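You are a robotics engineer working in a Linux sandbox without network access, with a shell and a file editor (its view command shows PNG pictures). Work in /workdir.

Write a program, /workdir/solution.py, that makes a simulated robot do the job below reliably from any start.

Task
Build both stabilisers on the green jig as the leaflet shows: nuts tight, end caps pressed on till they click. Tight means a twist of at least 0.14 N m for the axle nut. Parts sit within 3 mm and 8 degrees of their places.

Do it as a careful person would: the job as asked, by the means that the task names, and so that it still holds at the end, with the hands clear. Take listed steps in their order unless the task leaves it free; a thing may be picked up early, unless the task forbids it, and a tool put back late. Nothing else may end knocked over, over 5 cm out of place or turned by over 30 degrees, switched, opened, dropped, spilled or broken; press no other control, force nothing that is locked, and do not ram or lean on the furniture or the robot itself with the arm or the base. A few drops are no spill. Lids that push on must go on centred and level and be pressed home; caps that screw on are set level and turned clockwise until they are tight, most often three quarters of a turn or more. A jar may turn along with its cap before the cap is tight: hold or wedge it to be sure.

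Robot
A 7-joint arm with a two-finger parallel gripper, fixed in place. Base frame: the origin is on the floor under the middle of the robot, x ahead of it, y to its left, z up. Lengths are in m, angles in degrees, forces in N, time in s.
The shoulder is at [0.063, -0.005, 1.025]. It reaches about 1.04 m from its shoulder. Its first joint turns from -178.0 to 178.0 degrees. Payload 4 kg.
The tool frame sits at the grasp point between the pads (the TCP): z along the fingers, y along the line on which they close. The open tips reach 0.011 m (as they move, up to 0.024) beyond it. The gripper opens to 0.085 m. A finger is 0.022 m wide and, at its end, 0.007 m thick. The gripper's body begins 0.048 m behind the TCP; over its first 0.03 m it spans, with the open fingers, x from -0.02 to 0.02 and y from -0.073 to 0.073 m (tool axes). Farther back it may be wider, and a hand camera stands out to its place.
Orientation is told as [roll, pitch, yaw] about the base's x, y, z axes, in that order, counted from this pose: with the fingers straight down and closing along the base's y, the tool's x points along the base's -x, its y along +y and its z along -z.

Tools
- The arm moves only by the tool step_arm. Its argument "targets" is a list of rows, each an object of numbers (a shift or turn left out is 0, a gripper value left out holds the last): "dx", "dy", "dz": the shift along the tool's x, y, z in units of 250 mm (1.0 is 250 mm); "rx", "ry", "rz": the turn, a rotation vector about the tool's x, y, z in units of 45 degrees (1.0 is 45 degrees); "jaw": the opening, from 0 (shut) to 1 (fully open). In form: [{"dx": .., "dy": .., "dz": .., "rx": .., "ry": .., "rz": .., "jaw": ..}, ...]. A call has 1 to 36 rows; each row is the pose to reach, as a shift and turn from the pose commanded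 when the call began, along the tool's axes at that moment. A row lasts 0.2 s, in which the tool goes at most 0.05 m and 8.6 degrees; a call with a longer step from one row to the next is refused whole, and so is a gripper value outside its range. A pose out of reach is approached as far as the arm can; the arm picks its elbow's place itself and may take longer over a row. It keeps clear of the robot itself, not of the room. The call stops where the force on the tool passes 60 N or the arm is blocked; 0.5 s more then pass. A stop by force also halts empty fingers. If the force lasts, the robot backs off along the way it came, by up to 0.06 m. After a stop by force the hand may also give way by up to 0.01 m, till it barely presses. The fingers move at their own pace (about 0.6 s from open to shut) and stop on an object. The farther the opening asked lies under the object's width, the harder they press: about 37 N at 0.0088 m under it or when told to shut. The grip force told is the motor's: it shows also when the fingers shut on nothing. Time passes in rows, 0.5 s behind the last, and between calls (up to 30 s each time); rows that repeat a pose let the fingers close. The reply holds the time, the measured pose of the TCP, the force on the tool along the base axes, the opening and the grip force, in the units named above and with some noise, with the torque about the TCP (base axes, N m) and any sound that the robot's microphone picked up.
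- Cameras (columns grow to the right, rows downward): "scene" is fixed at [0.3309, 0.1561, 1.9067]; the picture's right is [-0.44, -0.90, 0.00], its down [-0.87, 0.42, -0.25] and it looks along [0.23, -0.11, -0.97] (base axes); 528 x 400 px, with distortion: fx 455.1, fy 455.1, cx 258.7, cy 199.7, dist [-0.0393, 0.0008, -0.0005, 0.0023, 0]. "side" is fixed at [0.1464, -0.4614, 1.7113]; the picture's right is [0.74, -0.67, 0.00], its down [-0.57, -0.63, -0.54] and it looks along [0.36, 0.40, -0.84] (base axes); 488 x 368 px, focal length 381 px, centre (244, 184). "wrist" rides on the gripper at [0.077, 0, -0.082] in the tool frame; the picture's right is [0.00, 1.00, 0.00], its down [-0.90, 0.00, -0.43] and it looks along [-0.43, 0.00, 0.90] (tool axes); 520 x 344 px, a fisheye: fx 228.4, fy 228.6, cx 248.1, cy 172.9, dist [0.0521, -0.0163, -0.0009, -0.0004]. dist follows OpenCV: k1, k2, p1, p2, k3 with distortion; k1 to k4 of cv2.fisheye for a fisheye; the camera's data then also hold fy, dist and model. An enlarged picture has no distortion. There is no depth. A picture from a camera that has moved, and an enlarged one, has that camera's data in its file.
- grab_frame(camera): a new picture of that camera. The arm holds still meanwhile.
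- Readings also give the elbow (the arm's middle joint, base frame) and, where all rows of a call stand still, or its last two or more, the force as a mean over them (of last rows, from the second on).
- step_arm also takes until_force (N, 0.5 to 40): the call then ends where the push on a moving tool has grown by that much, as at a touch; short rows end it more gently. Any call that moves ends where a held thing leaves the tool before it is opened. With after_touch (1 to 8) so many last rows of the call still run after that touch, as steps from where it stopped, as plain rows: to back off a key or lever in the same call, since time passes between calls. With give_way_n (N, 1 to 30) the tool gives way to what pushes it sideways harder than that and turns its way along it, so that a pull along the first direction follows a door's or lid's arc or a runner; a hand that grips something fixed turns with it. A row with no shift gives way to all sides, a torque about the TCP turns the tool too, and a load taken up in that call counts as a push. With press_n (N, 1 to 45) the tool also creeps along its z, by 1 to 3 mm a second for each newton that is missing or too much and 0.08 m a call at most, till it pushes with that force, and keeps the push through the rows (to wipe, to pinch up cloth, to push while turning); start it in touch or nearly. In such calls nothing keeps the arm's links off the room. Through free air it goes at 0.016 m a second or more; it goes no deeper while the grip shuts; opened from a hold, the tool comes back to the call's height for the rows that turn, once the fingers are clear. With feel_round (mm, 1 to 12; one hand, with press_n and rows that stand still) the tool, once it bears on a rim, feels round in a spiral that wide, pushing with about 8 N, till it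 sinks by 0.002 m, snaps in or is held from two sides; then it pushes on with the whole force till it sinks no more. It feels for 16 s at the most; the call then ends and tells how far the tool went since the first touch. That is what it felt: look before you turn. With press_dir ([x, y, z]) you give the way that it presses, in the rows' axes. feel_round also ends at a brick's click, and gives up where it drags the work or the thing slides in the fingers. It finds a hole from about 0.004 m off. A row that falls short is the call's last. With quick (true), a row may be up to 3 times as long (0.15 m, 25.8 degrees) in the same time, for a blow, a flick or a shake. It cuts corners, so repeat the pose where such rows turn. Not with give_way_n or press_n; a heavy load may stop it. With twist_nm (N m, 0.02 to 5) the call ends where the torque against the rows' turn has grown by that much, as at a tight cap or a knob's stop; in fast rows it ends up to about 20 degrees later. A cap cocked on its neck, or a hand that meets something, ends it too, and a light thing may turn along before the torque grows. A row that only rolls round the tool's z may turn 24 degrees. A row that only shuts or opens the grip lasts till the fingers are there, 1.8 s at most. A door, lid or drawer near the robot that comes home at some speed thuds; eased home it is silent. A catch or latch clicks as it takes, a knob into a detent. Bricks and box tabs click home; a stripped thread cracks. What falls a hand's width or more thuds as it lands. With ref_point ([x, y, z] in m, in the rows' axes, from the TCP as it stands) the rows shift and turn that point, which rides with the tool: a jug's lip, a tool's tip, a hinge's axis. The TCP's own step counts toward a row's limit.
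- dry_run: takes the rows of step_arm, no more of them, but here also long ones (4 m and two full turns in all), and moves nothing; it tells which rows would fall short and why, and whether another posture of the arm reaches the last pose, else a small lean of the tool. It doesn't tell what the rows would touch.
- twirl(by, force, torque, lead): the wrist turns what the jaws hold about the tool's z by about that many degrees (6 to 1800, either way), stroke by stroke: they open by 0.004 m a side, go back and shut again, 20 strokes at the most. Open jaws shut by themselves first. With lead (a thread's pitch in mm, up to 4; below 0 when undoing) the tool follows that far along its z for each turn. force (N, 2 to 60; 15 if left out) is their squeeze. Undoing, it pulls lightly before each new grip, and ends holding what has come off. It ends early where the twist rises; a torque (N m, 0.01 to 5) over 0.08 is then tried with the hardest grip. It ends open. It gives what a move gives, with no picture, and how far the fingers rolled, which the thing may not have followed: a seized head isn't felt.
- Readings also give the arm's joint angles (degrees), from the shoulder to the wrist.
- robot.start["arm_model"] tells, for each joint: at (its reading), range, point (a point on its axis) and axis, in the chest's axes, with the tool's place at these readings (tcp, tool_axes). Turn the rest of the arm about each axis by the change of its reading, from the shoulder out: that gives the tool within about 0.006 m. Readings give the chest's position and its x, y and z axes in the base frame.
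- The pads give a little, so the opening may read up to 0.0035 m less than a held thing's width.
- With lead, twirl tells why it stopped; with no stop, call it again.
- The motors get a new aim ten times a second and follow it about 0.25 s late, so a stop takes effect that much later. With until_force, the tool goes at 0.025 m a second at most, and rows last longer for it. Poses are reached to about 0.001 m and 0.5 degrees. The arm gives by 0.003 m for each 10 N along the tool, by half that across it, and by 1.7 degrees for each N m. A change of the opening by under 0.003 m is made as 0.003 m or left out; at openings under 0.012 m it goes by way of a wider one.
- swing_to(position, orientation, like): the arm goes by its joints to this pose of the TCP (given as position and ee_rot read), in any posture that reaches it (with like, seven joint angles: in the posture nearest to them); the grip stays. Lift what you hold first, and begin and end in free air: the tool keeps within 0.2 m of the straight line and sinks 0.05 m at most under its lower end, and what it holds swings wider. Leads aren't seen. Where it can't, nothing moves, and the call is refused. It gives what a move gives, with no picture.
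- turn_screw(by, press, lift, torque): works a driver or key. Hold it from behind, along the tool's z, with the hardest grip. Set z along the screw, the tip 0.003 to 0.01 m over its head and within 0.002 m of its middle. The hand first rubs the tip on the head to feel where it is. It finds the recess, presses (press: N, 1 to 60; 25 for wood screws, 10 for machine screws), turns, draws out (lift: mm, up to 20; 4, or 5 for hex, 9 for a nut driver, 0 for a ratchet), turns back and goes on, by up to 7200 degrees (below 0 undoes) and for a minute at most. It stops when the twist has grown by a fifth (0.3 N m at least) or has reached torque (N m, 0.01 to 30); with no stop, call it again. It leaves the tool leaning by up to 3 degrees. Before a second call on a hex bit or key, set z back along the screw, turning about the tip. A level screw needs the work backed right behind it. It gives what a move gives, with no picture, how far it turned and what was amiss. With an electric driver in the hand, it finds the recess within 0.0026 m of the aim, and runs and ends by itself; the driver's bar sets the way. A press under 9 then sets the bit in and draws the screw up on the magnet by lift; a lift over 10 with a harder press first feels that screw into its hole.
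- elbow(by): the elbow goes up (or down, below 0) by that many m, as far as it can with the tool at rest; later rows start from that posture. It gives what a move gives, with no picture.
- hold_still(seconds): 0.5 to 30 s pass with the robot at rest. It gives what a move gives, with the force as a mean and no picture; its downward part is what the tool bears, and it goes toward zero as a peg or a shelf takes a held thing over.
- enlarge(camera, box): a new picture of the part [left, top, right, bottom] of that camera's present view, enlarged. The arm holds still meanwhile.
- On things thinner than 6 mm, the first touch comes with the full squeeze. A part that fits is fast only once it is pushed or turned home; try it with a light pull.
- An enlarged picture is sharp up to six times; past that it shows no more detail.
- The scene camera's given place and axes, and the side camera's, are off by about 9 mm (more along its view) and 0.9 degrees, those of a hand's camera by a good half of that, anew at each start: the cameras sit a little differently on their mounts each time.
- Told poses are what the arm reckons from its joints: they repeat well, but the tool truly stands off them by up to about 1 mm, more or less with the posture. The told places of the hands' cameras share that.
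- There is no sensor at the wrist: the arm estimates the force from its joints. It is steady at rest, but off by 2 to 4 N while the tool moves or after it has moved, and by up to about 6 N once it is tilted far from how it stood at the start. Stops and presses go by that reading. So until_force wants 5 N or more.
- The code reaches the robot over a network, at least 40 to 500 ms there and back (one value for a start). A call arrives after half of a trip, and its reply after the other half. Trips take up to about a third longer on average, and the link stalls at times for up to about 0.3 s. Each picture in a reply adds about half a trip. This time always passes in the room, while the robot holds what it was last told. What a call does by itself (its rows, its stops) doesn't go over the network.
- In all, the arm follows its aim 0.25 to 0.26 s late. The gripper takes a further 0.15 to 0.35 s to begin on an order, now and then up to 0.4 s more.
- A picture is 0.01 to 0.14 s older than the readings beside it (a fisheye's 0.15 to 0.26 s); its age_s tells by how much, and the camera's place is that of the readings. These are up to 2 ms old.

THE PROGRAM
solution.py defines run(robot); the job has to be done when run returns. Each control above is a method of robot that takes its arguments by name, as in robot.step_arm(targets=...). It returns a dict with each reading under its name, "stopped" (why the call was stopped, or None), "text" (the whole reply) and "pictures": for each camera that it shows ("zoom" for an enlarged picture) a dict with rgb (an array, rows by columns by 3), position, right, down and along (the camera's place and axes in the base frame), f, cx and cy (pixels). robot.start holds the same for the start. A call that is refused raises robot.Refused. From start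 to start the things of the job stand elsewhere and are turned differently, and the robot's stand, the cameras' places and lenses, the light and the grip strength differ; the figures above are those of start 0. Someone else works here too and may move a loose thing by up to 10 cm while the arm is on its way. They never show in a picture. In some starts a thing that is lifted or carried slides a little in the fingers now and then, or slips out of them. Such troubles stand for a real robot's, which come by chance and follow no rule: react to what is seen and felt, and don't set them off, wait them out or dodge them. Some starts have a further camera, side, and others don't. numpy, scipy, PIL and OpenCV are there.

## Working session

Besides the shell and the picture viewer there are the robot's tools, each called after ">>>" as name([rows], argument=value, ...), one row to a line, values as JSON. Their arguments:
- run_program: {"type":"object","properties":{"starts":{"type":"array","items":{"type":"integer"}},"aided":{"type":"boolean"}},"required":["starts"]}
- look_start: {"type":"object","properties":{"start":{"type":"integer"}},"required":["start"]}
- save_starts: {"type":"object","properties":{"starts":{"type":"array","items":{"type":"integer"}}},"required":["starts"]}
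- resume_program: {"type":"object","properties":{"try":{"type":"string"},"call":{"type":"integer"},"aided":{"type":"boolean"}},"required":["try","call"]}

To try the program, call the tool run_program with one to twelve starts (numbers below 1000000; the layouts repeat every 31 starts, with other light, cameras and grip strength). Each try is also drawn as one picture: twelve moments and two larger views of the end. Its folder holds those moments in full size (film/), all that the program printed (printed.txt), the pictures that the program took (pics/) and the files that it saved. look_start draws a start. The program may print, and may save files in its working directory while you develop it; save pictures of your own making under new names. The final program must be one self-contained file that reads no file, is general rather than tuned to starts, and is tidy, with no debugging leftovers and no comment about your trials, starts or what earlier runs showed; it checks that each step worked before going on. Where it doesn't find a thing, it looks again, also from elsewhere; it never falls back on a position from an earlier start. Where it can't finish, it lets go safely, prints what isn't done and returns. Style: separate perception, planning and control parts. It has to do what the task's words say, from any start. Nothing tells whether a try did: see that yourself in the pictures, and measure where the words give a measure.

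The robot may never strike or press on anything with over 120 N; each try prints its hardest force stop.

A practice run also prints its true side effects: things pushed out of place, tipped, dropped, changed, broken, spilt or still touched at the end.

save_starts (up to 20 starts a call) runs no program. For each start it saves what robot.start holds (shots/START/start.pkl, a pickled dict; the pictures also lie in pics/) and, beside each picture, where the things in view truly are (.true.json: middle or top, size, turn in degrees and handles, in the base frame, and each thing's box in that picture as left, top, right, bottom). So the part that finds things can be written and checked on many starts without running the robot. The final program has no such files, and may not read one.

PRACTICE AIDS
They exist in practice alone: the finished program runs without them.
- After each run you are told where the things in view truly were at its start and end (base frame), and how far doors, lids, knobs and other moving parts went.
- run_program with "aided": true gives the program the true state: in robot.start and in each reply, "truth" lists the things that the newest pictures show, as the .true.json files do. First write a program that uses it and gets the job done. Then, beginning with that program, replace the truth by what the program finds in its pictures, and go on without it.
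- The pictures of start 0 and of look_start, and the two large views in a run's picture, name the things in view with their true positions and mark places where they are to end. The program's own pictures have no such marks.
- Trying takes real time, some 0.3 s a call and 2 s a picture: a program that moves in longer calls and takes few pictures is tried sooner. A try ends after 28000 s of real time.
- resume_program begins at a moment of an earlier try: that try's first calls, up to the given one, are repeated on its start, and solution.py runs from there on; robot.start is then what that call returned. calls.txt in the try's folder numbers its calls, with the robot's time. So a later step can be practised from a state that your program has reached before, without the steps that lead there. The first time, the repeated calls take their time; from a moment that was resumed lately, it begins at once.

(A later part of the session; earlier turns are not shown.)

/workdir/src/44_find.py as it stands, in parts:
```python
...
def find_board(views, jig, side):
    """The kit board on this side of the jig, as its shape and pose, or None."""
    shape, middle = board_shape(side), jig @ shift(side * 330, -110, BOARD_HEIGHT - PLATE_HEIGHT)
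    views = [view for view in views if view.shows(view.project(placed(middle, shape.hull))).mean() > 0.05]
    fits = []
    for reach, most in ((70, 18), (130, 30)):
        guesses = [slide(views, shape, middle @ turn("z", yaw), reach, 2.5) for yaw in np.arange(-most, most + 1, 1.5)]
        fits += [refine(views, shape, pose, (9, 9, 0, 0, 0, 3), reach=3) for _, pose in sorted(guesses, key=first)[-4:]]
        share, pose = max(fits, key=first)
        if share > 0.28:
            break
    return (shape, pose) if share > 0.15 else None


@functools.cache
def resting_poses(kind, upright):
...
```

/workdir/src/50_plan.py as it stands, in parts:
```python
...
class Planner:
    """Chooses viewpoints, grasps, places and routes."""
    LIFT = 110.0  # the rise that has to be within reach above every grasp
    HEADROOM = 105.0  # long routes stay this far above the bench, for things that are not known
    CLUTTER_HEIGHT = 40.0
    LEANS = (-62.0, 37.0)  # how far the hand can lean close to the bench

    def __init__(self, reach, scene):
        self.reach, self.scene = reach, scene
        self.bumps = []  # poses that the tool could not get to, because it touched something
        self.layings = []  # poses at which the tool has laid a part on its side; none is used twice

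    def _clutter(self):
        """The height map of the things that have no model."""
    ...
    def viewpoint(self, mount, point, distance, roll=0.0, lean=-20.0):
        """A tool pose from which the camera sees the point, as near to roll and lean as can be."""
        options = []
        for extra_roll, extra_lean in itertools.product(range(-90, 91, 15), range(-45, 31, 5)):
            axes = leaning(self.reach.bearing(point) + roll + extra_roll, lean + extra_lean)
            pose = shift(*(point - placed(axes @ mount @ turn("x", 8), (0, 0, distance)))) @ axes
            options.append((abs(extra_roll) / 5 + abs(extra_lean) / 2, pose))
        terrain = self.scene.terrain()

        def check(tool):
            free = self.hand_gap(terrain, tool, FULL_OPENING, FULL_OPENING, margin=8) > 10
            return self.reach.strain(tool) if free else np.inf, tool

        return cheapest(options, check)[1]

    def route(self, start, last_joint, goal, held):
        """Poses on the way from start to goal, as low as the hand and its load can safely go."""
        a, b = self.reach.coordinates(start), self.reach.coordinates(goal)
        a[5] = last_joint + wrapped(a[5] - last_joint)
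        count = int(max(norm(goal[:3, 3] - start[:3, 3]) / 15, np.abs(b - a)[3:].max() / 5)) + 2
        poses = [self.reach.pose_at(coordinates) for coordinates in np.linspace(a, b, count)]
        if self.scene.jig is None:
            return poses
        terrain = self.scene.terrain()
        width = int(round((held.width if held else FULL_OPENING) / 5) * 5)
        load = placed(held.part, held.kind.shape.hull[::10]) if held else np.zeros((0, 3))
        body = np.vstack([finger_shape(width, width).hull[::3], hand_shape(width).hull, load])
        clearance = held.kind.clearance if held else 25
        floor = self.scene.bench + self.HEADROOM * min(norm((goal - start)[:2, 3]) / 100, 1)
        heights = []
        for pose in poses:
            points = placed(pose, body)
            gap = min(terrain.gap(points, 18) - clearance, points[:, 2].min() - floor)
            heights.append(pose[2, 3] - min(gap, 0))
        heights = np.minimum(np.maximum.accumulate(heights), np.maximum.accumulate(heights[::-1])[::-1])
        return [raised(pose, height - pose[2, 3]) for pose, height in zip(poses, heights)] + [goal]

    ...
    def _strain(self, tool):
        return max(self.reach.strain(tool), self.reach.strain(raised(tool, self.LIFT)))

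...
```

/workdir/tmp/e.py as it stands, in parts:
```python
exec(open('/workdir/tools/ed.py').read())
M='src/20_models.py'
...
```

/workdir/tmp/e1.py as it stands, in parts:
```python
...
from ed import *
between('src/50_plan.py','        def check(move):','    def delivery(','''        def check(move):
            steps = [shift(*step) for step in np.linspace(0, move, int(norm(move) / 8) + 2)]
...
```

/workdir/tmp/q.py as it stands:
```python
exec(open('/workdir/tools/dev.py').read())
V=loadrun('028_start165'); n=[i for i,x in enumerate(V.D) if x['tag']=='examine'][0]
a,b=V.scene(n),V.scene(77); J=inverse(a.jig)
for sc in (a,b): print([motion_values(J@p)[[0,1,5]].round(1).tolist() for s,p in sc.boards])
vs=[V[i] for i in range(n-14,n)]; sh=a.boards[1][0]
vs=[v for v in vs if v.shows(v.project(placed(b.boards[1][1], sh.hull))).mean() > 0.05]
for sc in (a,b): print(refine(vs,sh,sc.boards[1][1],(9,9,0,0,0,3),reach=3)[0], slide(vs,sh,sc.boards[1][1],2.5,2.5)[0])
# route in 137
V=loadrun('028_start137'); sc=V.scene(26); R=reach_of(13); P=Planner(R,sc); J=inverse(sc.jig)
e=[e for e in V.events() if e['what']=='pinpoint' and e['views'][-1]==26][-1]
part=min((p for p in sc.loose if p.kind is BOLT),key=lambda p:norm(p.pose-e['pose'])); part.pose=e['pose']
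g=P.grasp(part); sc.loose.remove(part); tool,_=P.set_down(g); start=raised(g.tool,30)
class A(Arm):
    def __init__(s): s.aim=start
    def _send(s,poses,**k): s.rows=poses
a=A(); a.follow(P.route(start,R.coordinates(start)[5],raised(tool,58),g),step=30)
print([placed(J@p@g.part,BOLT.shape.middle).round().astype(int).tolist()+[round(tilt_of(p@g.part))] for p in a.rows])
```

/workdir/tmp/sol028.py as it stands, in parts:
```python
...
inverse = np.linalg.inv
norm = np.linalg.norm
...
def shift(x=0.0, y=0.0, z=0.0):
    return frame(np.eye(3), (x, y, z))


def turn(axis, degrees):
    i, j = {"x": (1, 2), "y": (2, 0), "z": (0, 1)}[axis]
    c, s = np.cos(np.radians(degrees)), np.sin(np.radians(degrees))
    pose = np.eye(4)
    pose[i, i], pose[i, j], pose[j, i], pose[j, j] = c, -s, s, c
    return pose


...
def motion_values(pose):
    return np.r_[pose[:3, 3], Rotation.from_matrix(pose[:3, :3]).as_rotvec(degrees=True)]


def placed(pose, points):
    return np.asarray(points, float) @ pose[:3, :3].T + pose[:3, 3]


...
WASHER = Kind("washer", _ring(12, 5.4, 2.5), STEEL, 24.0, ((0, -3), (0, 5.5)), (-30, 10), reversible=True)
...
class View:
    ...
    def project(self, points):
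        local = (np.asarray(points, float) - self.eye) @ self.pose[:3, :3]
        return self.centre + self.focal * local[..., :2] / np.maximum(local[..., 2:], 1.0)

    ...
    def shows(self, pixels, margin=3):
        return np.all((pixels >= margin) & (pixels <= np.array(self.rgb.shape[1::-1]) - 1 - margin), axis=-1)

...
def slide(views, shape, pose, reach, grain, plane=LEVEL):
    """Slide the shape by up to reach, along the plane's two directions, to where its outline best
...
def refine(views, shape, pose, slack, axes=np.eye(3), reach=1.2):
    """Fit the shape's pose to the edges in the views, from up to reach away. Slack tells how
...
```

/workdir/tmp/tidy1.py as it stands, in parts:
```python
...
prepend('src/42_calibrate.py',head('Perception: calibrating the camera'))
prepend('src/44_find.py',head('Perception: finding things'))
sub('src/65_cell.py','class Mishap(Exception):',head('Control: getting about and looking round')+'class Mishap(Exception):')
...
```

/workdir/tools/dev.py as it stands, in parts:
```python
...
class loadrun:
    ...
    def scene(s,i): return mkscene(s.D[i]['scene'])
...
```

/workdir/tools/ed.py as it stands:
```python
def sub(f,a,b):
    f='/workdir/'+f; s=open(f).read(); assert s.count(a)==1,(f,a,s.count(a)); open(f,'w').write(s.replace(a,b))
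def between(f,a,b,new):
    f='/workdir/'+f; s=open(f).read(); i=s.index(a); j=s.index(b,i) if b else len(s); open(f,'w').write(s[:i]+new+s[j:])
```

View /workdir/tmp/a.png

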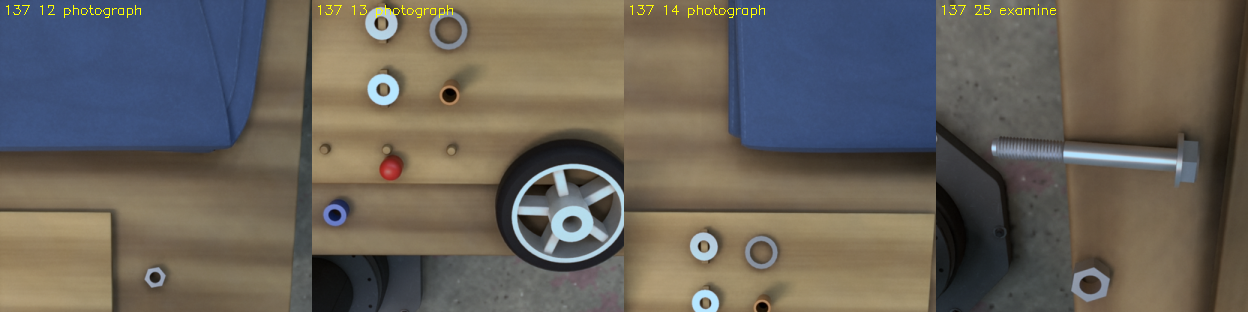

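```bash
cd /workdir && python - <<'E'
exec(open('tools/ed.py').read())
f='src/44_find.py'
between(f,'    fits = []\n    for reach, most','@functools.cache','''
    def best(matches):
        return max((refine(views, shape, pose, (9, 9, 0, 0, 0, 3), reach=3) for _, pose in matches), key=first)

    turned = [slide(views, shape, middle @ turn("z", yaw), 95, 2.5) for yaw in np.arange(-18, 19, 1.5)]
    pose = best(sorted(turned, key=first)[-4:])[1]
    # The long edges and the grain match anywhere along the board, so its place that way is tried by itself.
    share, pose = best(slide(views, shape, pose @ shift(x), 10, 2.5) for x in range(-120, 121, 20))
    return (shape, pose) if share > 0.15 else None


''')
f='src/50_plan.py'
sub(f,'''    CLUTTER_HEIGHT = 40.0
''','''    LANE = -160.0  # loads are kept behind this y of the jig's frame, away from the bench's front edge
    CLUTTER_HEIGHT = 40.0
''')
sub(f,'''    def route(self, start''','''    def _inboard(self, poses, held):
        """These poses, bent away from the bench's edge as far as the arm reaches."""
        jig, middle = self.scene.jig, placed(held.part, held.kind.shape.middle)
        ys = np.array([placed(inverse(jig) @ pose, middle)[1] for pose in poses])
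        for lane in self.LANE - np.arange(0, 100, 25):
            bent = [shift(*max(lane - y, 0) * jig[:3, 1]) @ pose for y, pose in zip(ys, poses)]
            if all(y >= lane or self._strain(pose) < np.inf for y, pose in zip(ys, bent)):
                ends = [np.linspace(poses[end], bent[end], int(max(lane - ys[end], 0) / 15) + 2) for end in (0, -1)]
                return [*ends[0], *bent[1:-1], *ends[1][::-1]]
        return poses

    def route(self, start''')
sub(f,'''        terrain = self.scene.terrain()
        width = int(round((held''','''        if held:
            poses = self._inboard(poses, held)
        terrain = self.scene.terrain()
        width = int(round((held''')
E
cat > tmp/bd.py <<'E'
exec(open('/workdir/tools/dev.py').read())
runs=sorted(sum((glob.glob(f'/workdir/runs/{n}_*') for n in ('028','025')),[]))[int(sys.argv[1])::2]
for d in runs:
    r=os.path.basename(d); V=loadrun(r); n=[i for i,x in enumerate(V.D) if x['tag']=='photograph'][0]; vs=[V[i] for i in range(n,n+14)]; sc=V.scene(n+14); t=time.time(); out=[]
    for side,(sh,p) in zip((-1,1),sc.boards):
        q=find_board(vs,sc.jig,side)[1]; out.append(str(motion_values(inverse(p)@q)[[0,1,5]].round()) if norm(q-p)>1.5 else '=')
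    print(r[-3:],*out,f'{time.time()-t:.0f}s',end='; ',flush=True)
E
export OMP_NUM_THREADS=1 OPENBLAS_NUM_THREADS=1; python tmp/q.py | tail -1; (python tmp/bd.py 0 & python tmp/bd.py 1; wait)
```

```text
[[-349, -259, 44, 97], [-349, -259, 73, 97], [-349, -250, 93, 97], [-349, -221, 93, 97], [-349, -192, 93, 97], [-349, -163, 93, 97], [-328, -160, 92, 92], [-307, -160, 96, 86], [-288, -160, 100, 79], [-272, -160, 104, 73], [-259, -160, 118, 67], [-248, -160, 125, 61], [-239, -160, 125, 54], [-231, -160, 125, 48], [-224, -160, 125, 42], [-217, -160, 124, 36], [-209, -160, 125, 30], [-199, -160, 127, 23], [-185, -160, 127, 17], [-168, -159, 128, 11], [-148, -147, 128, 5], [-140, -140, 109, 3], [-140, -140, 80, 3]]
102 = = 22s; 101 = = 23s; 105 = = 24s; 104 = = 24s; 109 = = 23s; 107 = = 23s; 131 = = 22s; 110 = = 23s; 139 = = 22s; 138 = = 23s; t97 = = 23s; t96 = = 24s; 127 = = 23s; 125 = = 25s; 129 = = 22s; 128 = = 23s; 135 = = 23s; 133 [-0.  4.  0.] = 24s; 137 = = 23s; 136 = = 23s; 162 = = 23s; 142 = = 23s; 168 = = 23s; 165 = [-51.  -0.   0.] 24s; 
```

```bash
cd /workdir && cat > tmp/q.py <<'E'
exec(open('/workdir/tools/dev.py').read())
V=loadrun('028_start133'); n=[i for i,x in enumerate(V.D) if x['tag']=='photograph'][0]; vs=[V[i] for i in range(n,n+14)]; sc=V.scene(n+14)
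sh,p=sc.boards[0]; q=find_board(vs,sc.jig,-1)[1]
vs=[v for v in vs if v.shows(v.project(placed(p, sh.hull))).mean() > 0.05]
for b in (p,q):
    s,c=refine(vs,sh,b,(9,9,0,0,0,3),reach=3); print(round(s,3),motion_values(inverse(b)@c)[:2],[placed(inverse(b),w.middle).round(1).tolist() for w in sc.loose if w.kind is WASHER and norm(w.middle-b[:3,3])<200])
E
python tmp/q.py
```

```text
0.386 [-0.12 -0.04] [[40.2, 49.9, 11.2], [39.9, -0.0, 11.2]]
0.238 [ 0.   -0.01] [[40.5, 46.3, 11.2], [40.2, -3.6, 11.2]]
```

```bash
cd /workdir && wc -l src/*.py && cat build.sh && grep -n "def find_board" -A48 src/4*.py && cat tmp/bd.py
```

```text
    23 src/00_head.py
   224 src/10_geometry.py
   142 src/20_models.py
   225 src/30_fit.py
    64 src/40_scene.py
    33 src/42_calibrate.py
   306 src/44_find.py
   423 src/50_plan.py
   155 src/60_arm.py
   155 src/65_cell.py
   362 src/70_job.py
  2112 total
#!/bin/sh
cd /workdir; python - "$@" <<'P'
import sys,glob
parts=[open(f).read().strip('\n') for f in sorted(glob.glob('src/*.py'))+sys.argv[1:]]
open('solution.py','w').write('\n\n\n'.join(parts)+'\n')
P
python -m py_compile solution.py
src/44_find.py:38:def find_board(views, jig, side):
src/44_find.py-39-    """The kit board on this side of the jig, as its shape and pose, or None."""
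src/44_find.py-40-    shape, middle = board_shape(side), jig @ shift(side * 330, -110, BOARD_HEIGHT - PLATE_HEIGHT)
src/44_find.py-41-    views = [view for view in views if view.shows(view.project(placed(middle, shape.hull))).mean() > 0.05]
src/44_find.py-42-
src/44_find.py-43-    def best(matches):
src/44_find.py-44-        return max((refine(views, shape, pose, (9, 9, 0, 0, 0, 3), reach=3) for _, pose in matches), key=first)
src/44_find.py-45-
src/44_find.py-46-    turned = [slide(views, shape, middle @ turn("z", yaw), 95, 2.5) for yaw in np.arange(-18, 19, 1.5)]
src/44_find.py-47-    pose = best(sorted(turned, key=first)[-4:])[1]
src/44_find.py-48-    # The long edges and the grain match anywhere along the board, so its place that way is tried by itself.
src/44_find.py-49-    share, pose = best(slide(views, shape, pose @ shift(x), 10, 2.5) for x in range(-120, 121, 20))
src/44_find.py-50-    return (shape, pose) if share > 0.15 else None
src/44_find.py-51-
src/44_find.py-52-
src/44_find.py-53-@functools.cache
src/44_find.py-54-def resting_poses(kind, upright):
src/44_find.py-55-    """The ways that a part may rest on the origin, either upright or not. Each comes once for
src/44_find.py-56-    every point along the part's spine; these points are given too."""
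src/44_find.py-57-    def spread(tilts, yaws, spins=(0,)):
src/44_find.py-58-        return [turn("z", yaw) @ turn("y", tilt) @ turn("z", spin)
src/44_find.py-59-                for tilt, yaw, spin in itertools.product(tilts, yaws, spins)]
src/44_find.py-60-
src/44_find.py-61-    spine = [kind.shape.middle]
src/44_find.py-62-    if kind is BRACKET:
src/44_find.py-63-        spine = [(0, y, np.interp(y, (32, 93), (2, 62))) for y in range(-6, 140, 8)]
src/44_find.py-64-        rests = [(0, 0)] if upright else [(0, -10), (0, -19), (0, -28), (0, 10), (90, 0), (-90, 0), (180, -28)]
src/44_find.py-65-        turns = [turn("z", yaw) @ turn("y", roll) @ turn("x", pitch)
src/44_find.py-66-                 for yaw in range(0, 360, 3) for roll, pitch in rests]
src/44_find.py-67-    elif kind is BOLT:
src/44_find.py-68-        spine = [(0, 0, z) for z in range(8, 88, 7)]
src/44_find.py-69-        turns = spread([0], [0]) if upright else spread([7, 14, 22, 30, 40, 50, 60, 72, 85, 95], range(0, 360, 4))
src/44_find.py-70-    elif kind is WHEEL:
src/44_find.py-71-        spine = [(0, 0, 30)]
src/44_find.py-72-        turns = spread([0], [0]) + spread([10], range(0, 360, 60)) if upright else spread([22, 164], range(0, 360, 30))
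src/44_find.py-73-    elif upright:
src/44_find.py-74-        turns = spread([0, 180] if kind is CAP else [0], [0], range(0, kind.period or 1, 12))
src/44_find.py-75-    elif kind is CAP:
src/44_find.py-76-        turns = spread([90, 104], range(0, 360, 15)) + spread([30, 150], range(0, 360, 30))
src/44_find.py-77-    else:
src/44_find.py-78-        spins = range(0, kind.period or 1, 30)
src/44_find.py-79-        turns = spread([90], range(0, 180, 15)) + spread([25, 55], range(0, 360, 30), spins)
src/44_find.py-80-    poses = []
src/44_find.py-81-    for pose in turns:
src/44_find.py-82-        points = placed(pose, kind.shape.hull)
src/44_find.py-83-        lowest = points[:, 2].min()
src/44_find.py-84-        poses.append(shift(*-points[points[:, 2] < lowest + 1, :2].mean(0), -lowest) @ pose)
src/44_find.py-85-    return np.repeat(poses, len(spine), axis=0), np.vstack([placed(pose, spine) for pose in poses])
src/44_find.py-86-
exec(open('/workdir/tools/dev.py').read())
runs=sorted(sum((glob.glob(f'/workdir/runs/{n}_*') for n in ('028','025')),[]))[int(sys.argv[1])::2]
for d in runs:
    r=os.path.basename(d); V=loadrun(r); n=[i for i,x in enumerate(V.D) if x['tag']=='photograph'][0]; vs=[V[i] for i in range(n,n+14)]; sc=V.scene(n+14); t=time.time(); out=[]
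    for side,(sh,p) in zip((-1,1),sc.boards):
        q=find_board(vs,sc.jig,side)[1]; out.append(str(motion_values(inverse(p)@q)[[0,1,5]].round()) if norm(q-p)>1.5 else '=')
    print(r[-3:],*out,f'{time.time()-t:.0f}s',end='; ',flush=True)
```

```bash
cd /workdir && cat src/00_head.py src/10_geometry.py src/20_models.py src/30_fit.py
```

```text
"""Builds the two stabilisers on the green jig, in the order of the leaflet.

The hand camera finds the jig and is calibrated on its sockets. It then finds the loose parts
by fitting their models to its pictures. Each part is measured again from close by, picked
up, measured in the fingers, put on, and looked at on the jig before the next one is begun.

Lengths are in mm and angles in degrees; poses are 4 x 4 matrices. The file goes from geometry
and models through perception, planning and control to the job itself.
"""
import contextlib
import functools
import itertools
import operator
from collections import Counter
from dataclasses import dataclass

import cv2
import numpy as np
from scipy import ndimage
from scipy.optimize import least_squares
from scipy.spatial.distance import cdist
from scipy.spatial.transform import Rotation


# ======================================================================================
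# Geometry
# ======================================================================================

UP = np.array([0.0, 0.0, 1.0])
LEVEL = np.eye(3)[:2]
inverse = np.linalg.inv
norm = np.linalg.norm
first = operator.itemgetter(0)


def frame(axes, place):
    pose = np.eye(4)
    pose[:3, :3], pose[:3, 3] = axes, place
    return pose


def shift(x=0.0, y=0.0, z=0.0):
    return frame(np.eye(3), (x, y, z))


def turn(axis, degrees):
    i, j = {"x": (1, 2), "y": (2, 0), "z": (0, 1)}[axis]
    c, s = np.cos(np.radians(degrees)), np.sin(np.radians(degrees))
    pose = np.eye(4)
    pose[i, i], pose[i, j], pose[j, i], pose[j, j] = c, -s, s, c
    return pose


def small_motion(values):
    """The pose for a shift (three values) and a rotation vector (three values)."""
    return frame(Rotation.from_rotvec(values[3:], degrees=True).as_matrix(), values[:3])


def motion_values(pose):
    return np.r_[pose[:3, 3], Rotation.from_matrix(pose[:3, :3]).as_rotvec(degrees=True)]


def placed(pose, points):
    return np.asarray(points, float) @ pose[:3, :3].T + pose[:3, 3]


def unit(vectors):
    return vectors / np.maximum(norm(vectors, axis=-1, keepdims=True), 1e-9)


def heading(vector):
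    return np.degrees(np.arctan2(vector[1], vector[0]))


def wrapped(angle, period=360.0):
    return (angle + period / 2) % period - period / 2


def angle_between(a, b):
    return np.degrees(np.arccos(np.clip(unit(a) @ unit(b), -1, 1)))


def tilt_of(pose):
    return angle_between(pose[:3, 2], UP)


def swing(a, b):
    """The shortest rotation that takes direction a to direction b."""
    return Rotation.from_rotvec(unit(np.cross(a, b)) * angle_between(a, b), degrees=True).as_matrix()


def levelled(pose):
    return frame(swing(pose[:3, 2], UP) @ pose[:3, :3], pose[:3, 3])


def raised(pose, height):
    return shift(z=height) @ pose


def along(a, b, step):
    """Evenly spaced points between a and b."""
    a, b = np.asarray(a, float), np.asarray(b, float)
    count = max(1, int(round(norm(b - a) / step)))
    return a + (b - a) * ((np.arange(count) + 0.5) / count)[:, None]


class Round:
    """A body of revolution about z with a convex section: (radius, height) pairs from below."""

    def __init__(self, *profile, bore=0.0, at=np.eye(4)):
        self.at, self.back = at, inverse(at)
        self.starts = np.array([(bore, profile[0][1]), *profile, (bore, profile[-1][1])], float)
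        self.ends = np.roll(self.starts, -1, 0)
        if not bore:
            self.starts, self.ends = self.starts[:-1], self.ends[:-1]
        self.normals = unit(self.ends - self.starts) @ [[0, -1], [1, 0]]
        self.offsets = (self.normals * self.ends).sum(1)

    def distance(self, points, overshoot=0.0):
        local = placed(self.back, points)
        radius, height = np.hypot(local[..., 0], local[..., 1]), local[..., 2]
        return np.max([radius * n[0] + height * n[1] - offset - overshoot * abs(n[1])
                       for n, offset in zip(self.normals, self.offsets)], axis=0)

    def _ring(self, radius, height, step):
        angles = np.linspace(0, 2 * np.pi, 4 * int(np.pi * radius / step / 2 + 1), endpoint=False)
        outward = np.c_[np.cos(angles), np.sin(angles), np.zeros(len(angles))]
        return radius * outward + height * UP, outward

    def edges(self, eye, step):
        """Points and tangents of the creases, and of the outline as seen from the eye."""
        eye = placed(self.back, eye)
        points, tangents = [], []
        for corner, below, above in zip(self.ends, self.normals, np.roll(self.normals, -1, 0)):
            ring, outward = self._ring(*corner, step)
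            facing = [((eye - ring) * (n[0] * outward + n[1] * UP)).sum(1) > 0 for n in (below, above)]
            drawn = ((facing[0] != facing[1]) | (below @ above < 0.85)) & (corner[0] > 0)
            points.append(ring[drawn])
            tangents.append(np.cross(UP, outward[drawn]))
        for a, b, n, offset in zip(self.starts, self.ends, self.normals, self.offsets):
            cosine = (offset - n[1] * eye[2]) / (n[0] * np.hypot(*eye[:2]) + 1e-9)
            for side in (-1, 1) if abs(cosine) < 1 else ():
                angle = np.arctan2(eye[1], eye[0]) + side * np.arccos(cosine)
                plane = np.array([[np.cos(angle), np.sin(angle), 0], UP])
                points.append(along(a, b, step) @ plane)
                tangents.append(np.tile(unit(b - a) @ plane, (len(points[-1]), 1)))
        return placed(self.at, np.vstack(points)), np.vstack(tangents) @ self.at[:3, :3].T

    def skin(self, step):
        """Points and normals spread over the surface."""
        points, normals = [], []
        for a, b, n in zip(self.starts, self.ends, self.normals):
            for radius, height in along(a, b, step):
                ring, outward = self._ring(radius, height, step)
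                points.append(ring)
                normals.append(n[0] * outward + n[1] * UP)
        return placed(self.at, np.vstack(points)), np.vstack(normals) @ self.at[:3, :3].T


class Prism:
    """A convex polygon (corners anticlockwise) drawn out along z from low to high."""

    def __init__(self, corners, low, high, at=np.eye(4)):
        corners = np.array(corners, float)
        self.foot, self.top = (placed(at, np.c_[corners, np.full(len(corners), z)]) for z in (low, high))
        axis = at[:3, 2]
        walls = unit(np.cross(np.roll(self.foot, -1, 0) - self.foot, axis))
        self.normals = np.vstack([walls, -axis, axis])
        self.offsets = (self.normals * np.vstack([self.foot, self.foot[0], self.top[0]])).sum(1)
        self.is_end = np.r_[np.zeros(len(walls)), 1, 1]

    def distance(self, points, overshoot=0.0):
        return (self.normals @ points.T - (self.offsets + overshoot * self.is_end)[:, None]).max(0)

    def edges(self, eye, step):
        lines = [*zip(self.foot, np.roll(self.foot, -1, 0)), *zip(self.top, np.roll(self.top, -1, 0)),
                 *zip(self.foot, self.top)]
        points = [along(a, b, step) for a, b in lines]
        tangents = [np.tile(unit(b - a), (len(p), 1)) for (a, b), p in zip(lines, points)]
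        return np.vstack(points), np.vstack(tangents)

    def skin(self, step):
        following = np.roll(np.arange(len(self.foot)), -1)
        faces = [np.array([self.foot[i], self.foot[j], self.top[j], self.top[i]]) for i, j in enumerate(following)]
        points, normals = [], []
        for face, normal in zip([*faces, self.foot, self.top], self.normals):
            side = unit(face[1] - face[0])
            axes = np.array([side, np.cross(normal, side)])
            flat = (face - face[0]) @ axes.T
            spans = [along([low], [high], step)[:, 0] for low, high in zip(flat.min(0), flat.max(0))]
            grid = face[0] + np.array(list(itertools.product(*spans))) @ axes
            points.append(grid[self.distance(grid) < 0.01])
            normals.append(np.tile(normal, (len(points[-1]), 1)))
        return np.vstack(points), np.vstack(normals)


def tube(radius, low, high, x=0.0, y=0.0, bore=0.0):
    return Round((radius, low), (radius, high), bore=bore, at=shift(x, y))


def box(xs, ys, zs, at=np.eye(4)):
    (x0, x1), (y0, y1) = sorted(xs), sorted(ys)
    return Prism([(x0, y0), (x1, y0), (x1, y1), (x0, y1)], *sorted(zs), at=at)


def hexagon(across_flats, low, high):
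    """A hexagonal prism with two flats facing along x."""
    angles = np.radians(np.arange(30, 390, 60))
    return Prism(across_flats / np.sqrt(3) * np.c_[np.cos(angles), np.sin(angles)], low, high)


class Shape:
    """Solids joined together, less some holes."""

    def __init__(self, solids, holes=(), step=1.0, spacing=1.8):
        self.solids, self.holes, self.step, self.spacing = list(solids), list(holes), step, spacing
        points, normals = map(np.vstack, zip(*(solid.skin(spacing) for solid in self.solids)))
        outside = (self.distance(points + 0.2 * normals) > 0.1) & (self.distance(points) < 0.05)
        self.points, self.normals = points[outside], normals[outside]
        rims = np.vstack([solid.edges(1e4 * UP, spacing)[0] for solid in self.solids])
        self.hull = np.vstack([self.points, rims])
        self.low, self.high = self.hull.min(0), self.hull.max(0)
        self.middle = (self.low + self.high) / 2
        self.radius = norm(self.hull - self.middle, axis=1).max()

    def distance(self, points):
        """Signed distance from the surface; beside corners it errs on the near side."""
        distance = np.min([solid.distance(points) for solid in self.solids], axis=0)
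        for hole in self.holes:
            distance = np.maximum(distance, -hole.distance(points, overshoot=0.5))
        return distance

    def hides(self, points, eye):
        """Which of the points this shape hides from the eye."""
        rays = unit(eye - points) + 1e-12
        crossings = (np.array([self.low - 0.1, self.high + 0.1])[..., None] - points.T) / rays.T
        enter, leave = np.maximum(crossings.min(0).max(0), 0), crossings.max(0).min(0)
        lengths = enter[:, None] + np.r_[0.4, 1:12:1.2, 12:2 * self.radius:min(2 * self.step, 3.5)]
        ray, sample = np.nonzero(lengths < leave[:, None])
        inside = self.distance(points[ray] + lengths[ray, sample, None] * rays[ray]) < -0.04
        return np.bincount(ray[inside], minlength=len(points)) > 0

    def visible_edges(self, eye, step):
        points, tangents = map(np.vstack, zip(*(body.edges(eye, step) for body in self.solids + self.holes)))
        seen = (np.abs(self.distance(points)) < 0.05) & ~self.hides(points, eye)
        return points[seen], tangents[seen]



# ======================================================================================
# Models of the parts, the jig, the kit boards and the hand
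# ======================================================================================

SIDEWAYS = frame([[0, 0, 1], [1, 0, 0], [0, 1, 0]], (0, 0, 0))  # draws a (y, z) section out along x
POINTING_DOWN = turn("y", 180)
FULL_OPENING = 85.0

PLATE_HEIGHT = 22.0
SOCKET_HEIGHT = 7.5
SOCKETS = [(-72.0, -48.0), (72.0, -48.0)]
STATION_NAMES = ["left", "right"]
POST_OFFSET = 130.0
POST_HEIGHT = 121.0
PIN_TOP = 134.0
BOARD_HEIGHT = 12.0
TIP_HEIGHT = 89.0  # of a bolt in its socket
BRACKET_RISE = 60.3
THREAD_LEAD = 1.5
SNUG_TORQUES = (0.2, 0.18, 0.16)  # N m; the lesser ones are for a grip that slips on the nut
FINAL_TORQUE = 0.4  # N m; the wrist's estimate is rough, so this lies well above what counts as tight


@dataclass(eq=False)
class Kind:
    """A kind of part. Its frame has z along the bolt, from the face that goes down."""
    name: str
    shape: Shape
    colours: tuple
    width: float  # between the pads
    grip: tuple  # the ends (y, z) of the line that the pads should cover
    leans: tuple  # the least and the greatest lean of the hand with which it can be fitted
    period: int = 0  # the turn about z after which it looks the same; 0 if it is round
    reversible: bool = False

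    @property
    def height(self):
        return self.shape.high[2]

    @property
    def is_small(self):
        return self.shape.radius < 30

    @property
    def clearance(self):
        """How high above things it is carried, which allows for its sliding down in the fingers."""
        return max(30.0, 0.6 * self.height)

    @property
    def steadiness(self):
        """The tilt from which it safely rocks back to standing."""
        return 0.45 * heading((self.height / 2, self.shape.high[0]))


def _wheel():
    rim = tube(44.9, 0, 24.6, bore=40.8)
    tyre = Round((52.9, 0), (57.5, 6.3), (57.5, 18.3), (52.9, 24.6), bore=44.9)
    return Shape([tube(16, 0, 37, bore=7.5), rim, tyre], step=1.5)


def _bracket():
    start, foot, knee, end, rise, thickness, mitre = -16.1, 31.7, 93.3, 149.5, BRACKET_RISE, 3.9, 1.6
    under = [(start, 0), (foot, 0), (knee, rise), (end, rise)]
    over = [(y - mitre * (y in (foot, knee)), z + thickness) for y, z in under]
    lengths = [Prism([under[i], under[i + 1], over[i + 1], over[i]], -15, 15, SIDEWAYS) for i in range(3)]
    return Shape(lengths, [tube(5.6, 0, thickness), tube(5.9, rise, rise + thickness, y=POST_OFFSET)], step=1.5)


def _bolt():
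    return Shape([hexagon(17, 0, 6.1), tube(11.5, 6.1, 8.1), Round((4.9, 8.1), (4.9, 86.7), (4, 88))])


def _cap():
    body = Round((9, 0), (9, 11.7), (7.7, 15.2), (7.1, 15.9), (4.2, 17.5), (1, 17.9))
    return Shape([body], [tube(5.3, 0, 14.4)], step=0.7)


def _ring(radius, bore, height):
    return Shape([tube(radius, 0, height, bore=bore)], step=0.7)


STEEL = ("steel", "white")
BOLT = Kind("bolt", _bolt(), STEEL, 9.8, ((0, 33), (0, 61)), (0, 0), period=60)
BUSH = Kind("bush", _ring(6.95, 5.3, 38), ("brass",), 13.9, ((0, 18), (0, 38)), (-35, 10), reversible=True)
WHEEL = Kind("wheel", _wheel(), STEEL + ("black",), 32.0, ((0, 24), (0, 37)), (-40, 10))
WASHER = Kind("washer", _ring(12, 5.4, 2.5), STEEL, 24.0, ((0, -3), (0, 5.5)), (-30, 10), reversible=True)
SPACER = Kind("spacer", _ring(9.5, 5.4, 12), ("blue",), 19.0, ((0, 2), (0, 12)), (-35, 10), reversible=True)
BRACKET = Kind("bracket", _bracket(), ("black", "steel"), 30.0, ((58, 28.5), (72, 42)), (-30, -10), period=360)
NUT = Kind("nut", Shape([hexagon(17.05, 0, 10)], [tube(5.25, 0, 10)], step=0.7), STEEL, 17.0,
           ((0, 2), (0, 10)), (-30, 10), period=60, reversible=True)
CAP = Kind("cap", _cap(), ("red",), 18.0, ((0, 3), (0, 12)), (-20, 10))

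# The leaflet's steps, each with the height of the part's seat above the jig's plate.
STEPS = [(BOLT, TIP_HEIGHT - BOLT.height), (BUSH, 9.1), (WHEEL, 9.1), (WASHER, 47.1), (SPACER, 49.6),
         (BRACKET, 61.6), (WASHER, 65.6), (NUT, 68.1), (CAP, 80.0)]

# The jig's frame lies in the middle of the plate's top, with y from the sockets to the posts.
SOCKET = Shape([tube(17, 0, SOCKET_HEIGHT)], [hexagon(17.75, 0, SOCKET_HEIGHT)])
JIG = Shape([box((-140, 140), (-100, 100), (-PLATE_HEIGHT, 0)),
             *(tube(17, 0, SOCKET_HEIGHT, x, y) for x, y in SOCKETS),
             *(tube(11, 0, POST_HEIGHT, x, y + POST_OFFSET) for x, y in SOCKETS),
             *(tube(4.5, POST_HEIGHT, PIN_TOP, x, y + POST_OFFSET) for x, y in SOCKETS)], step=5)
BOLT_HEAD = Shape([hexagon(17, 0, 6.1), tube(11.6, 6.1, 8.1)])
BOLT_TIP = Shape([Round((4.9, -8), (4.9, -1.3), (4, 0))], step=0.4)


@functools.cache
def board_shape(side):
    """A kit board with its rests and pegs. The left one (side -1) mirrors the right one."""
    def block(x, y, half_x, half_y, height):
        return box((side * x - half_x, side * x + half_x), (y - half_y, y + half_y), (0, height))

    return Shape([box((-165, 165), (-80, 80), (-BOARD_HEIGHT, 0)), tube(14.3, 0, 6, side * 10, 45, bore=10.5),
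                  tube(4, 0, 14, side * 12), *(tube(3.5, 0, 6, side * x, -50) for x in (-90, -40, 12)),
                  block(-40, 0, 2.8, 15, 9), block(-40, 50, 2.8, 15, 9),
                  block(-135, -45, 10, 12, 12), block(-135, 58, 10, 6, 72)], step=2.5)


def tip_reach(opening):
    """How far the finger tips stand beyond the TCP; they swing on 57 mm links."""
    return np.sqrt(57.15 ** 2 - (opening / 2 - 4.9) ** 2) - 32.8


@functools.cache
def finger_shape(narrow, wide):
    """The room, in the tool's frame, that the fingers sweep between two openings."""
    tip, inner, outer = tip_reach(narrow), narrow / 2, wide / 2
    return Shape([solid for side in (-1, 1) for solid in (
        box((-11, 11), (side * inner, side * (outer + 7)), (tip - 38, tip)),
        box((-13.5, 13.5), (side * (inner + 7), side * (outer + 14.5)), (tip - 48, tip - 6.5)))], step=2, spacing=3)


@functools.cache
def hand_shape(opening):
    """The hand behind the fingers: knuckles, body and camera."""
    knuckle, back = opening / 2 + 30, tip_reach(opening) - 48
    section = [(-75, -90), (75, -90), (75, -60), (knuckle, back), (-knuckle, back), (-75, -60)]
    gap = box((-30, 30), (-opening / 2 - 12, opening / 2 + 12), (-48, 0))
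    return Shape([Prism(section, -20, 20, SIDEWAYS), tube(45, -320, -72), box((-62, 112), (-22, 22), (-175, -72))],
                 [gap], step=4, spacing=8)

# ======================================================================================
# Perception: fitting models to pictures
# ======================================================================================

class View:
    """An undistorted picture with the pose of its camera (x right, y down, z ahead)."""

    def __init__(self, rgb, pose, focal, centre, tool=None, screens=()):
        self.rgb, self.pose, self.focal, self.centre = rgb, pose, focal, np.array(centre, float)
        self.tool = tool
        self.screens = list(screens)  # (shape, pose) of things that block the sight
        self.smooth = cv2.GaussianBlur(rgb.astype(np.float32), (0, 0), 0.9)
        self._fields = {}

    @property
    def eye(self):
        return self.pose[:3, 3]

    def project(self, points):
        local = (np.asarray(points, float) - self.eye) @ self.pose[:3, :3]
        return self.centre + self.focal * local[..., :2] / np.maximum(local[..., 2:], 1.0)

    def drawn(self, pose, points, tangents):
        """Pixels and normals of the edge points of a shape that has this pose."""
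        pixels = self.project(placed(pose, points))
        ahead = unit(self.project(placed(pose, points + 0.1 * tangents)) - pixels)
        return pixels, ahead @ [[0, -1], [1, 0]]

    def rays(self, pixels):
        flat = (np.asarray(pixels, float) - self.centre) / self.focal
        return np.concatenate([flat, np.ones_like(flat[..., :1])], axis=-1) @ self.pose[:3, :3].T

    def on_plane(self, pixels, point, normal=UP):
        """Where the pixels' rays meet the plane through the point."""
        rays = self.rays(pixels)
        return self.eye + rays * (((point - self.eye) @ normal) / (rays @ normal))[..., None]

    def shows(self, pixels, margin=3):
        return np.all((pixels >= margin) & (pixels <= np.array(self.rgb.shape[1::-1]) - 1 - margin), axis=-1)

    def pixel_size(self, point):
        return max((point - self.eye) @ self.pose[:3, 2], 1.0) / self.focal

    def blocked(self, points):
        hidden = np.zeros(len(points), bool)
        for shape, pose in self.screens:
            back = inverse(pose)
            hidden |= shape.hides(placed(back, points), placed(back, self.eye))
        return hidden

    def colours(self, pixels):
        pixels = pixels.astype(np.float32)
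        return cv2.remap(self.smooth, pixels[..., 0], pixels[..., 1], cv2.INTER_LINEAR,
                         borderMode=cv2.BORDER_REPLICATE)

    def masks(self):
        """The pixels of each colour, judged mostly by the ratios of their channels."""
        red, green, blue = np.moveaxis(np.log(self.smooth + 8), -1, 0)
        redness, blueness, brightness = red - green, blue - green, self.smooth.mean(-1)
        grey = (np.abs(redness + 0.03) < 0.14) & (np.abs(blueness - 0.03) < 0.17)
        brass = (redness > 0.29) & (blueness < np.minimum(-0.3, -0.5 * redness))
        bore = (brightness < 36) & (redness > 0.04) & (blueness < 0)
        return {"steel": grey & (brightness >= 60), "white": grey & (brightness >= 145),
                "wood": (np.abs(redness - 0.2) < 0.13) & (np.abs(blueness + 0.35) < 0.22),
                "black": (np.abs(blueness - 0.1) < 0.25) & (brightness < np.where(np.abs(redness) < 0.17, 60, 42)),
                "green": (2 * redness + blueness < -0.27) & (np.maximum(redness, blueness) < 0.07),
                "blue": (blueness > 0.22) & (redness < 0.1) & (brightness > 25),
                "red": (redness > 0.4) & (blueness > -0.25 * redness) & (brightness > 25),
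                "brass": brass | bore}

    def brush(self, size, point):
        """A square of pixels that is this wide at the point."""
        return np.ones((int(size / self.pixel_size(point)) | 1,) * 2, np.uint8)

    def silhouette(self, shape, pose):
        pixels = self.project(placed(pose, shape.hull))
        mask = np.zeros(self.rgb.shape[:2], np.uint8)
        mask[tuple(np.round(pixels[self.shows(pixels, 0)]).astype(int).T[::-1])] = 1
        if not mask.any():
            return mask
        return cv2.morphologyEx(mask, cv2.MORPH_CLOSE, self.brush(2 * shape.spacing, placed(pose, shape.middle)))

    def edge_field(self, scale):
        """Edge directions of the picture shrunk by scale, as the cosine and sine of twice the
        normal's angle, each times a weight that nears one on every clear edge."""
        if scale not in self._fields:
            small = cv2.resize(self.rgb.astype(np.float32), None, fx=1 / scale, fy=1 / scale,
                               interpolation=cv2.INTER_AREA)
            small = cv2.GaussianBlur(small, (0, 0), 0.7)
            gx, gy = (cv2.Sobel(small, cv2.CV_32F, *order, scale=1 / 8) for order in ((1, 0), (0, 1)))
            xx, yy, xy = (gx * gx).sum(2), (gy * gy).sum(2), (gx * gy).sum(2)
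            floor = 30 + 0.15 * cv2.dilate(xx + yy, np.ones((3, 3)))
            self._fields[scale] = np.dstack([xx - yy, 2 * xy]) / (xx + yy + floor)[..., None]
        return self._fields[scale]


def doubled(normals):
    """Unit normals in the form that the edge field has."""
    return np.c_[normals[:, 0] ** 2 - normals[:, 1] ** 2, 2 * normals.prod(1)].astype(np.float32)


class Outline:
    """The edges of a shape that a view should show."""

    def __init__(self, view, shape, pose, screened=True, step=None):
        step = step or shape.step
        points, tangents = shape.visible_edges(placed(inverse(pose), view.eye), step)
        world = placed(pose, points)
        pixels = view.project(world)
        spread = pixels * view.pixel_size(placed(pose, shape.middle)) / step
        weights = 1 / np.maximum(1 - cdist(spread, spread) / 1.3, 0).sum(1)  # edges that coincide count once
        seen = view.shows(pixels) & ~view.blocked(world) if screened else slice(None)
        self.view, self.total = view, weights.sum()
        self.points, self.tangents, self.weights = points[seen], tangents[seen], weights[seen]

    def drawn(self, pose):
        return self.view.drawn(pose, self.points, self.tangents)

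    def measure(self, pose, reach):
        """Look up to reach pixels to each side of every edge point for an edge of the picture.
        Gives the pixels found, the normals, how far off they lie and how clear they are."""
        pixels, normals = self.drawn(pose)
        steps = np.arange(-reach - 2, reach + 3)
        line = pixels[:, None] + steps[:, None] * normals[:, None]
        sideways = (normals @ [[0, -1], [1, 0]])[:, None]
        left, right = self.view.colours(line - sideways), self.view.colours(line + sideways)
        middle = (left + right + self.view.colours(line)) / 3
        across = norm(middle[:, 2:] - middle[:, :-2], axis=-1) / 2
        lengthwise = norm(right - left, axis=-1)[:, 2:-2] / 2
        before, peak, after = across[:, :-2], across[:, 1:-1], across[:, 2:]
        clarity = np.clip((peak ** 2 - 6 * lengthwise ** 2) / (peak ** 2 + 9), 0, 1)
        clarity *= (peak >= before) & (peak >= after)
        merit = clarity * np.sqrt(peak) * np.exp(-(steps[2:-2] / reach) ** 2)
        best = np.arange(len(pixels)), merit.argmax(1)
        bend = np.minimum(before[best] - 2 * peak[best] + after[best], -1e-6)
        offsets = best[1] - reach + np.clip((before[best] - after[best]) / (2 * bend), -0.5, 0.5)
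        return pixels + offsets[:, None] * normals, normals, offsets, clarity[best]


def support(outlines, pose):
    """The share of the outlines that the pictures bear out, with all directions counting alike."""
    borne, expected = np.zeros((2, 2)), 1e-3 * np.eye(2)
    for outline in (outline for outline in outlines if len(outline.points)):
        _, normals, offsets, clarity = outline.measure(pose, 3)
        borne += normals.T * outline.weights * clarity * np.exp(-(offsets / 1.8) ** 4) @ normals
        expected += normals.T * outline.weights @ normals * max(1, 0.35 * outline.total / outline.weights.sum())
    return np.sqrt(max(np.linalg.det(borne), 0) / np.linalg.det(expected))


def slide(views, shape, pose, reach, grain, plane=LEVEL):
    """Slide the shape by up to reach, along the plane's two directions, to where its outline best
    matches the pictures at a coarseness of grain. Gives the match (at most one) and that pose."""
    steps = np.arange(-np.ceil(reach / grain), np.ceil(reach / grain) + 1) * grain
    offsets = np.stack(np.meshgrid(steps, steps), axis=-1).reshape(-1, 2) @ plane
    match, expected = np.zeros(len(offsets)), 1.0
    for view in views:
        outline = Outline(view, shape, pose, screened=False, step=max(shape.step, 1.5 * grain, shape.radius / 30))
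        size = view.pixel_size(placed(pose, shape.middle))
        pixels, normals = outline.drawn(pose)
        expected += max(outline.weights[view.shows(pixels)].sum(), 0.5 * outline.total / len(views))
        near = view.shows(pixels, -reach / size)
        if not near.any():
            continue
        scale = max(1, int(round(grain / size)))
        local = ((placed(pose, outline.points[near]) - view.eye) @ view.pose[:3, :3]).astype(np.float32)
        moves = (offsets @ view.pose[:3, :3]).astype(np.float32)
        x, y, z = (np.add.outer(moves[:, axis], local[:, axis]) for axis in range(3))
        zoom = np.float32(view.focal / scale) / np.maximum(z, 1)
        left, top = ((view.centre + 0.5) / scale - 0.5).astype(np.float32)
        field = cv2.remap(view.edge_field(scale), left + x * zoom, top + y * zoom, cv2.INTER_LINEAR)
        template = (doubled(normals) * outline.weights[:, None])[near].astype(np.float32)
        match += field.reshape(len(offsets), -1) @ template.ravel()
    return match.max() / expected, shift(*offsets[match.argmax()]) @ pose


def refine(views, shape, pose, slack, axes=np.eye(3), reach=1.2):
    """Fit the shape's pose to the edges in the views, from up to reach away. Slack tells how
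    freely it may shift along and turn about the axes. Gives the share of its edges that the
    pictures bear out, and the pose."""
    pivot = frame(axes, placed(pose, shape.middle))
    rest, slack = inverse(pivot) @ pose, np.maximum(slack, 1e-4)
    size = np.mean([view.pixel_size(pivot[:3, 3]) for view in views])

    def posed(values):
        return pivot @ small_motion(values) @ rest

    values, outlines = np.zeros(6), []
    for count, share in enumerate((1, 1, 0.7, 0.5, 0.35, 0.25, 0, 0)):
        pixels = max(2, int(round(share * reach / size)))
        if count % 3 == 0:
            outlines = [Outline(view, shape, posed(values)) for view in views]
            outlines = [outline for outline in outlines if len(outline.points) >= 8]
            if not outlines:
                return 0.0, pose
        current, nudged = posed(values), [posed(values + 0.01 * axis) for axis in np.eye(6)]
        rows, errors = [np.diag(1 / slack)], [-values / slack]
        for outline in outlines:
            _, normals, offsets, clarity = outline.measure(current, pixels)
            drawn = outline.view.project(np.array([placed(p, outline.points) for p in (current, *nudged)]))
            weights = np.sqrt(clarity * outline.weights) / (1 + (offsets / (0.6 * pixels)) ** 2) / (0.5 * pixels)
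            rows.append(((drawn[1:] - drawn[0]) * normals).sum(-1).T / 0.01 * weights[:, None])
            errors.append(offsets * weights)
        values = values + np.linalg.lstsq(np.vstack(rows), np.concatenate(errors), rcond=None)[0]
    return support(outlines, posed(values)), posed(values)


def turned_to_head(views, pose, turns=range(-30, 30)):
    """The bolt's pose, turned to match the corners of its head that show beneath the flange."""
    def evidence(candidate):
        total, count = 0.0, 5
        for view in views:
            eye = placed(inverse(candidate), view.eye)
            points, tangents = BOLT_HEAD.solids[0].edges(eye, 0.25)
            seen = ~BOLT_HEAD.hides(points, eye)
            pixels, normals = view.drawn(candidate, points[seen], tangents[seen])
            for step in (-1, 0, 1):
                at = (pixels + step * normals).T[::-1]
                field = [ndimage.map_coordinates(view.edge_field(1)[..., k], at, order=1) for k in (0, 1)]
                total += (np.transpose(field) * doubled(normals)).sum()
            count += len(pixels)
        return total / np.sqrt(count)

    return max((pose @ turn("z", angle) for angle in turns), key=evidence)
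```

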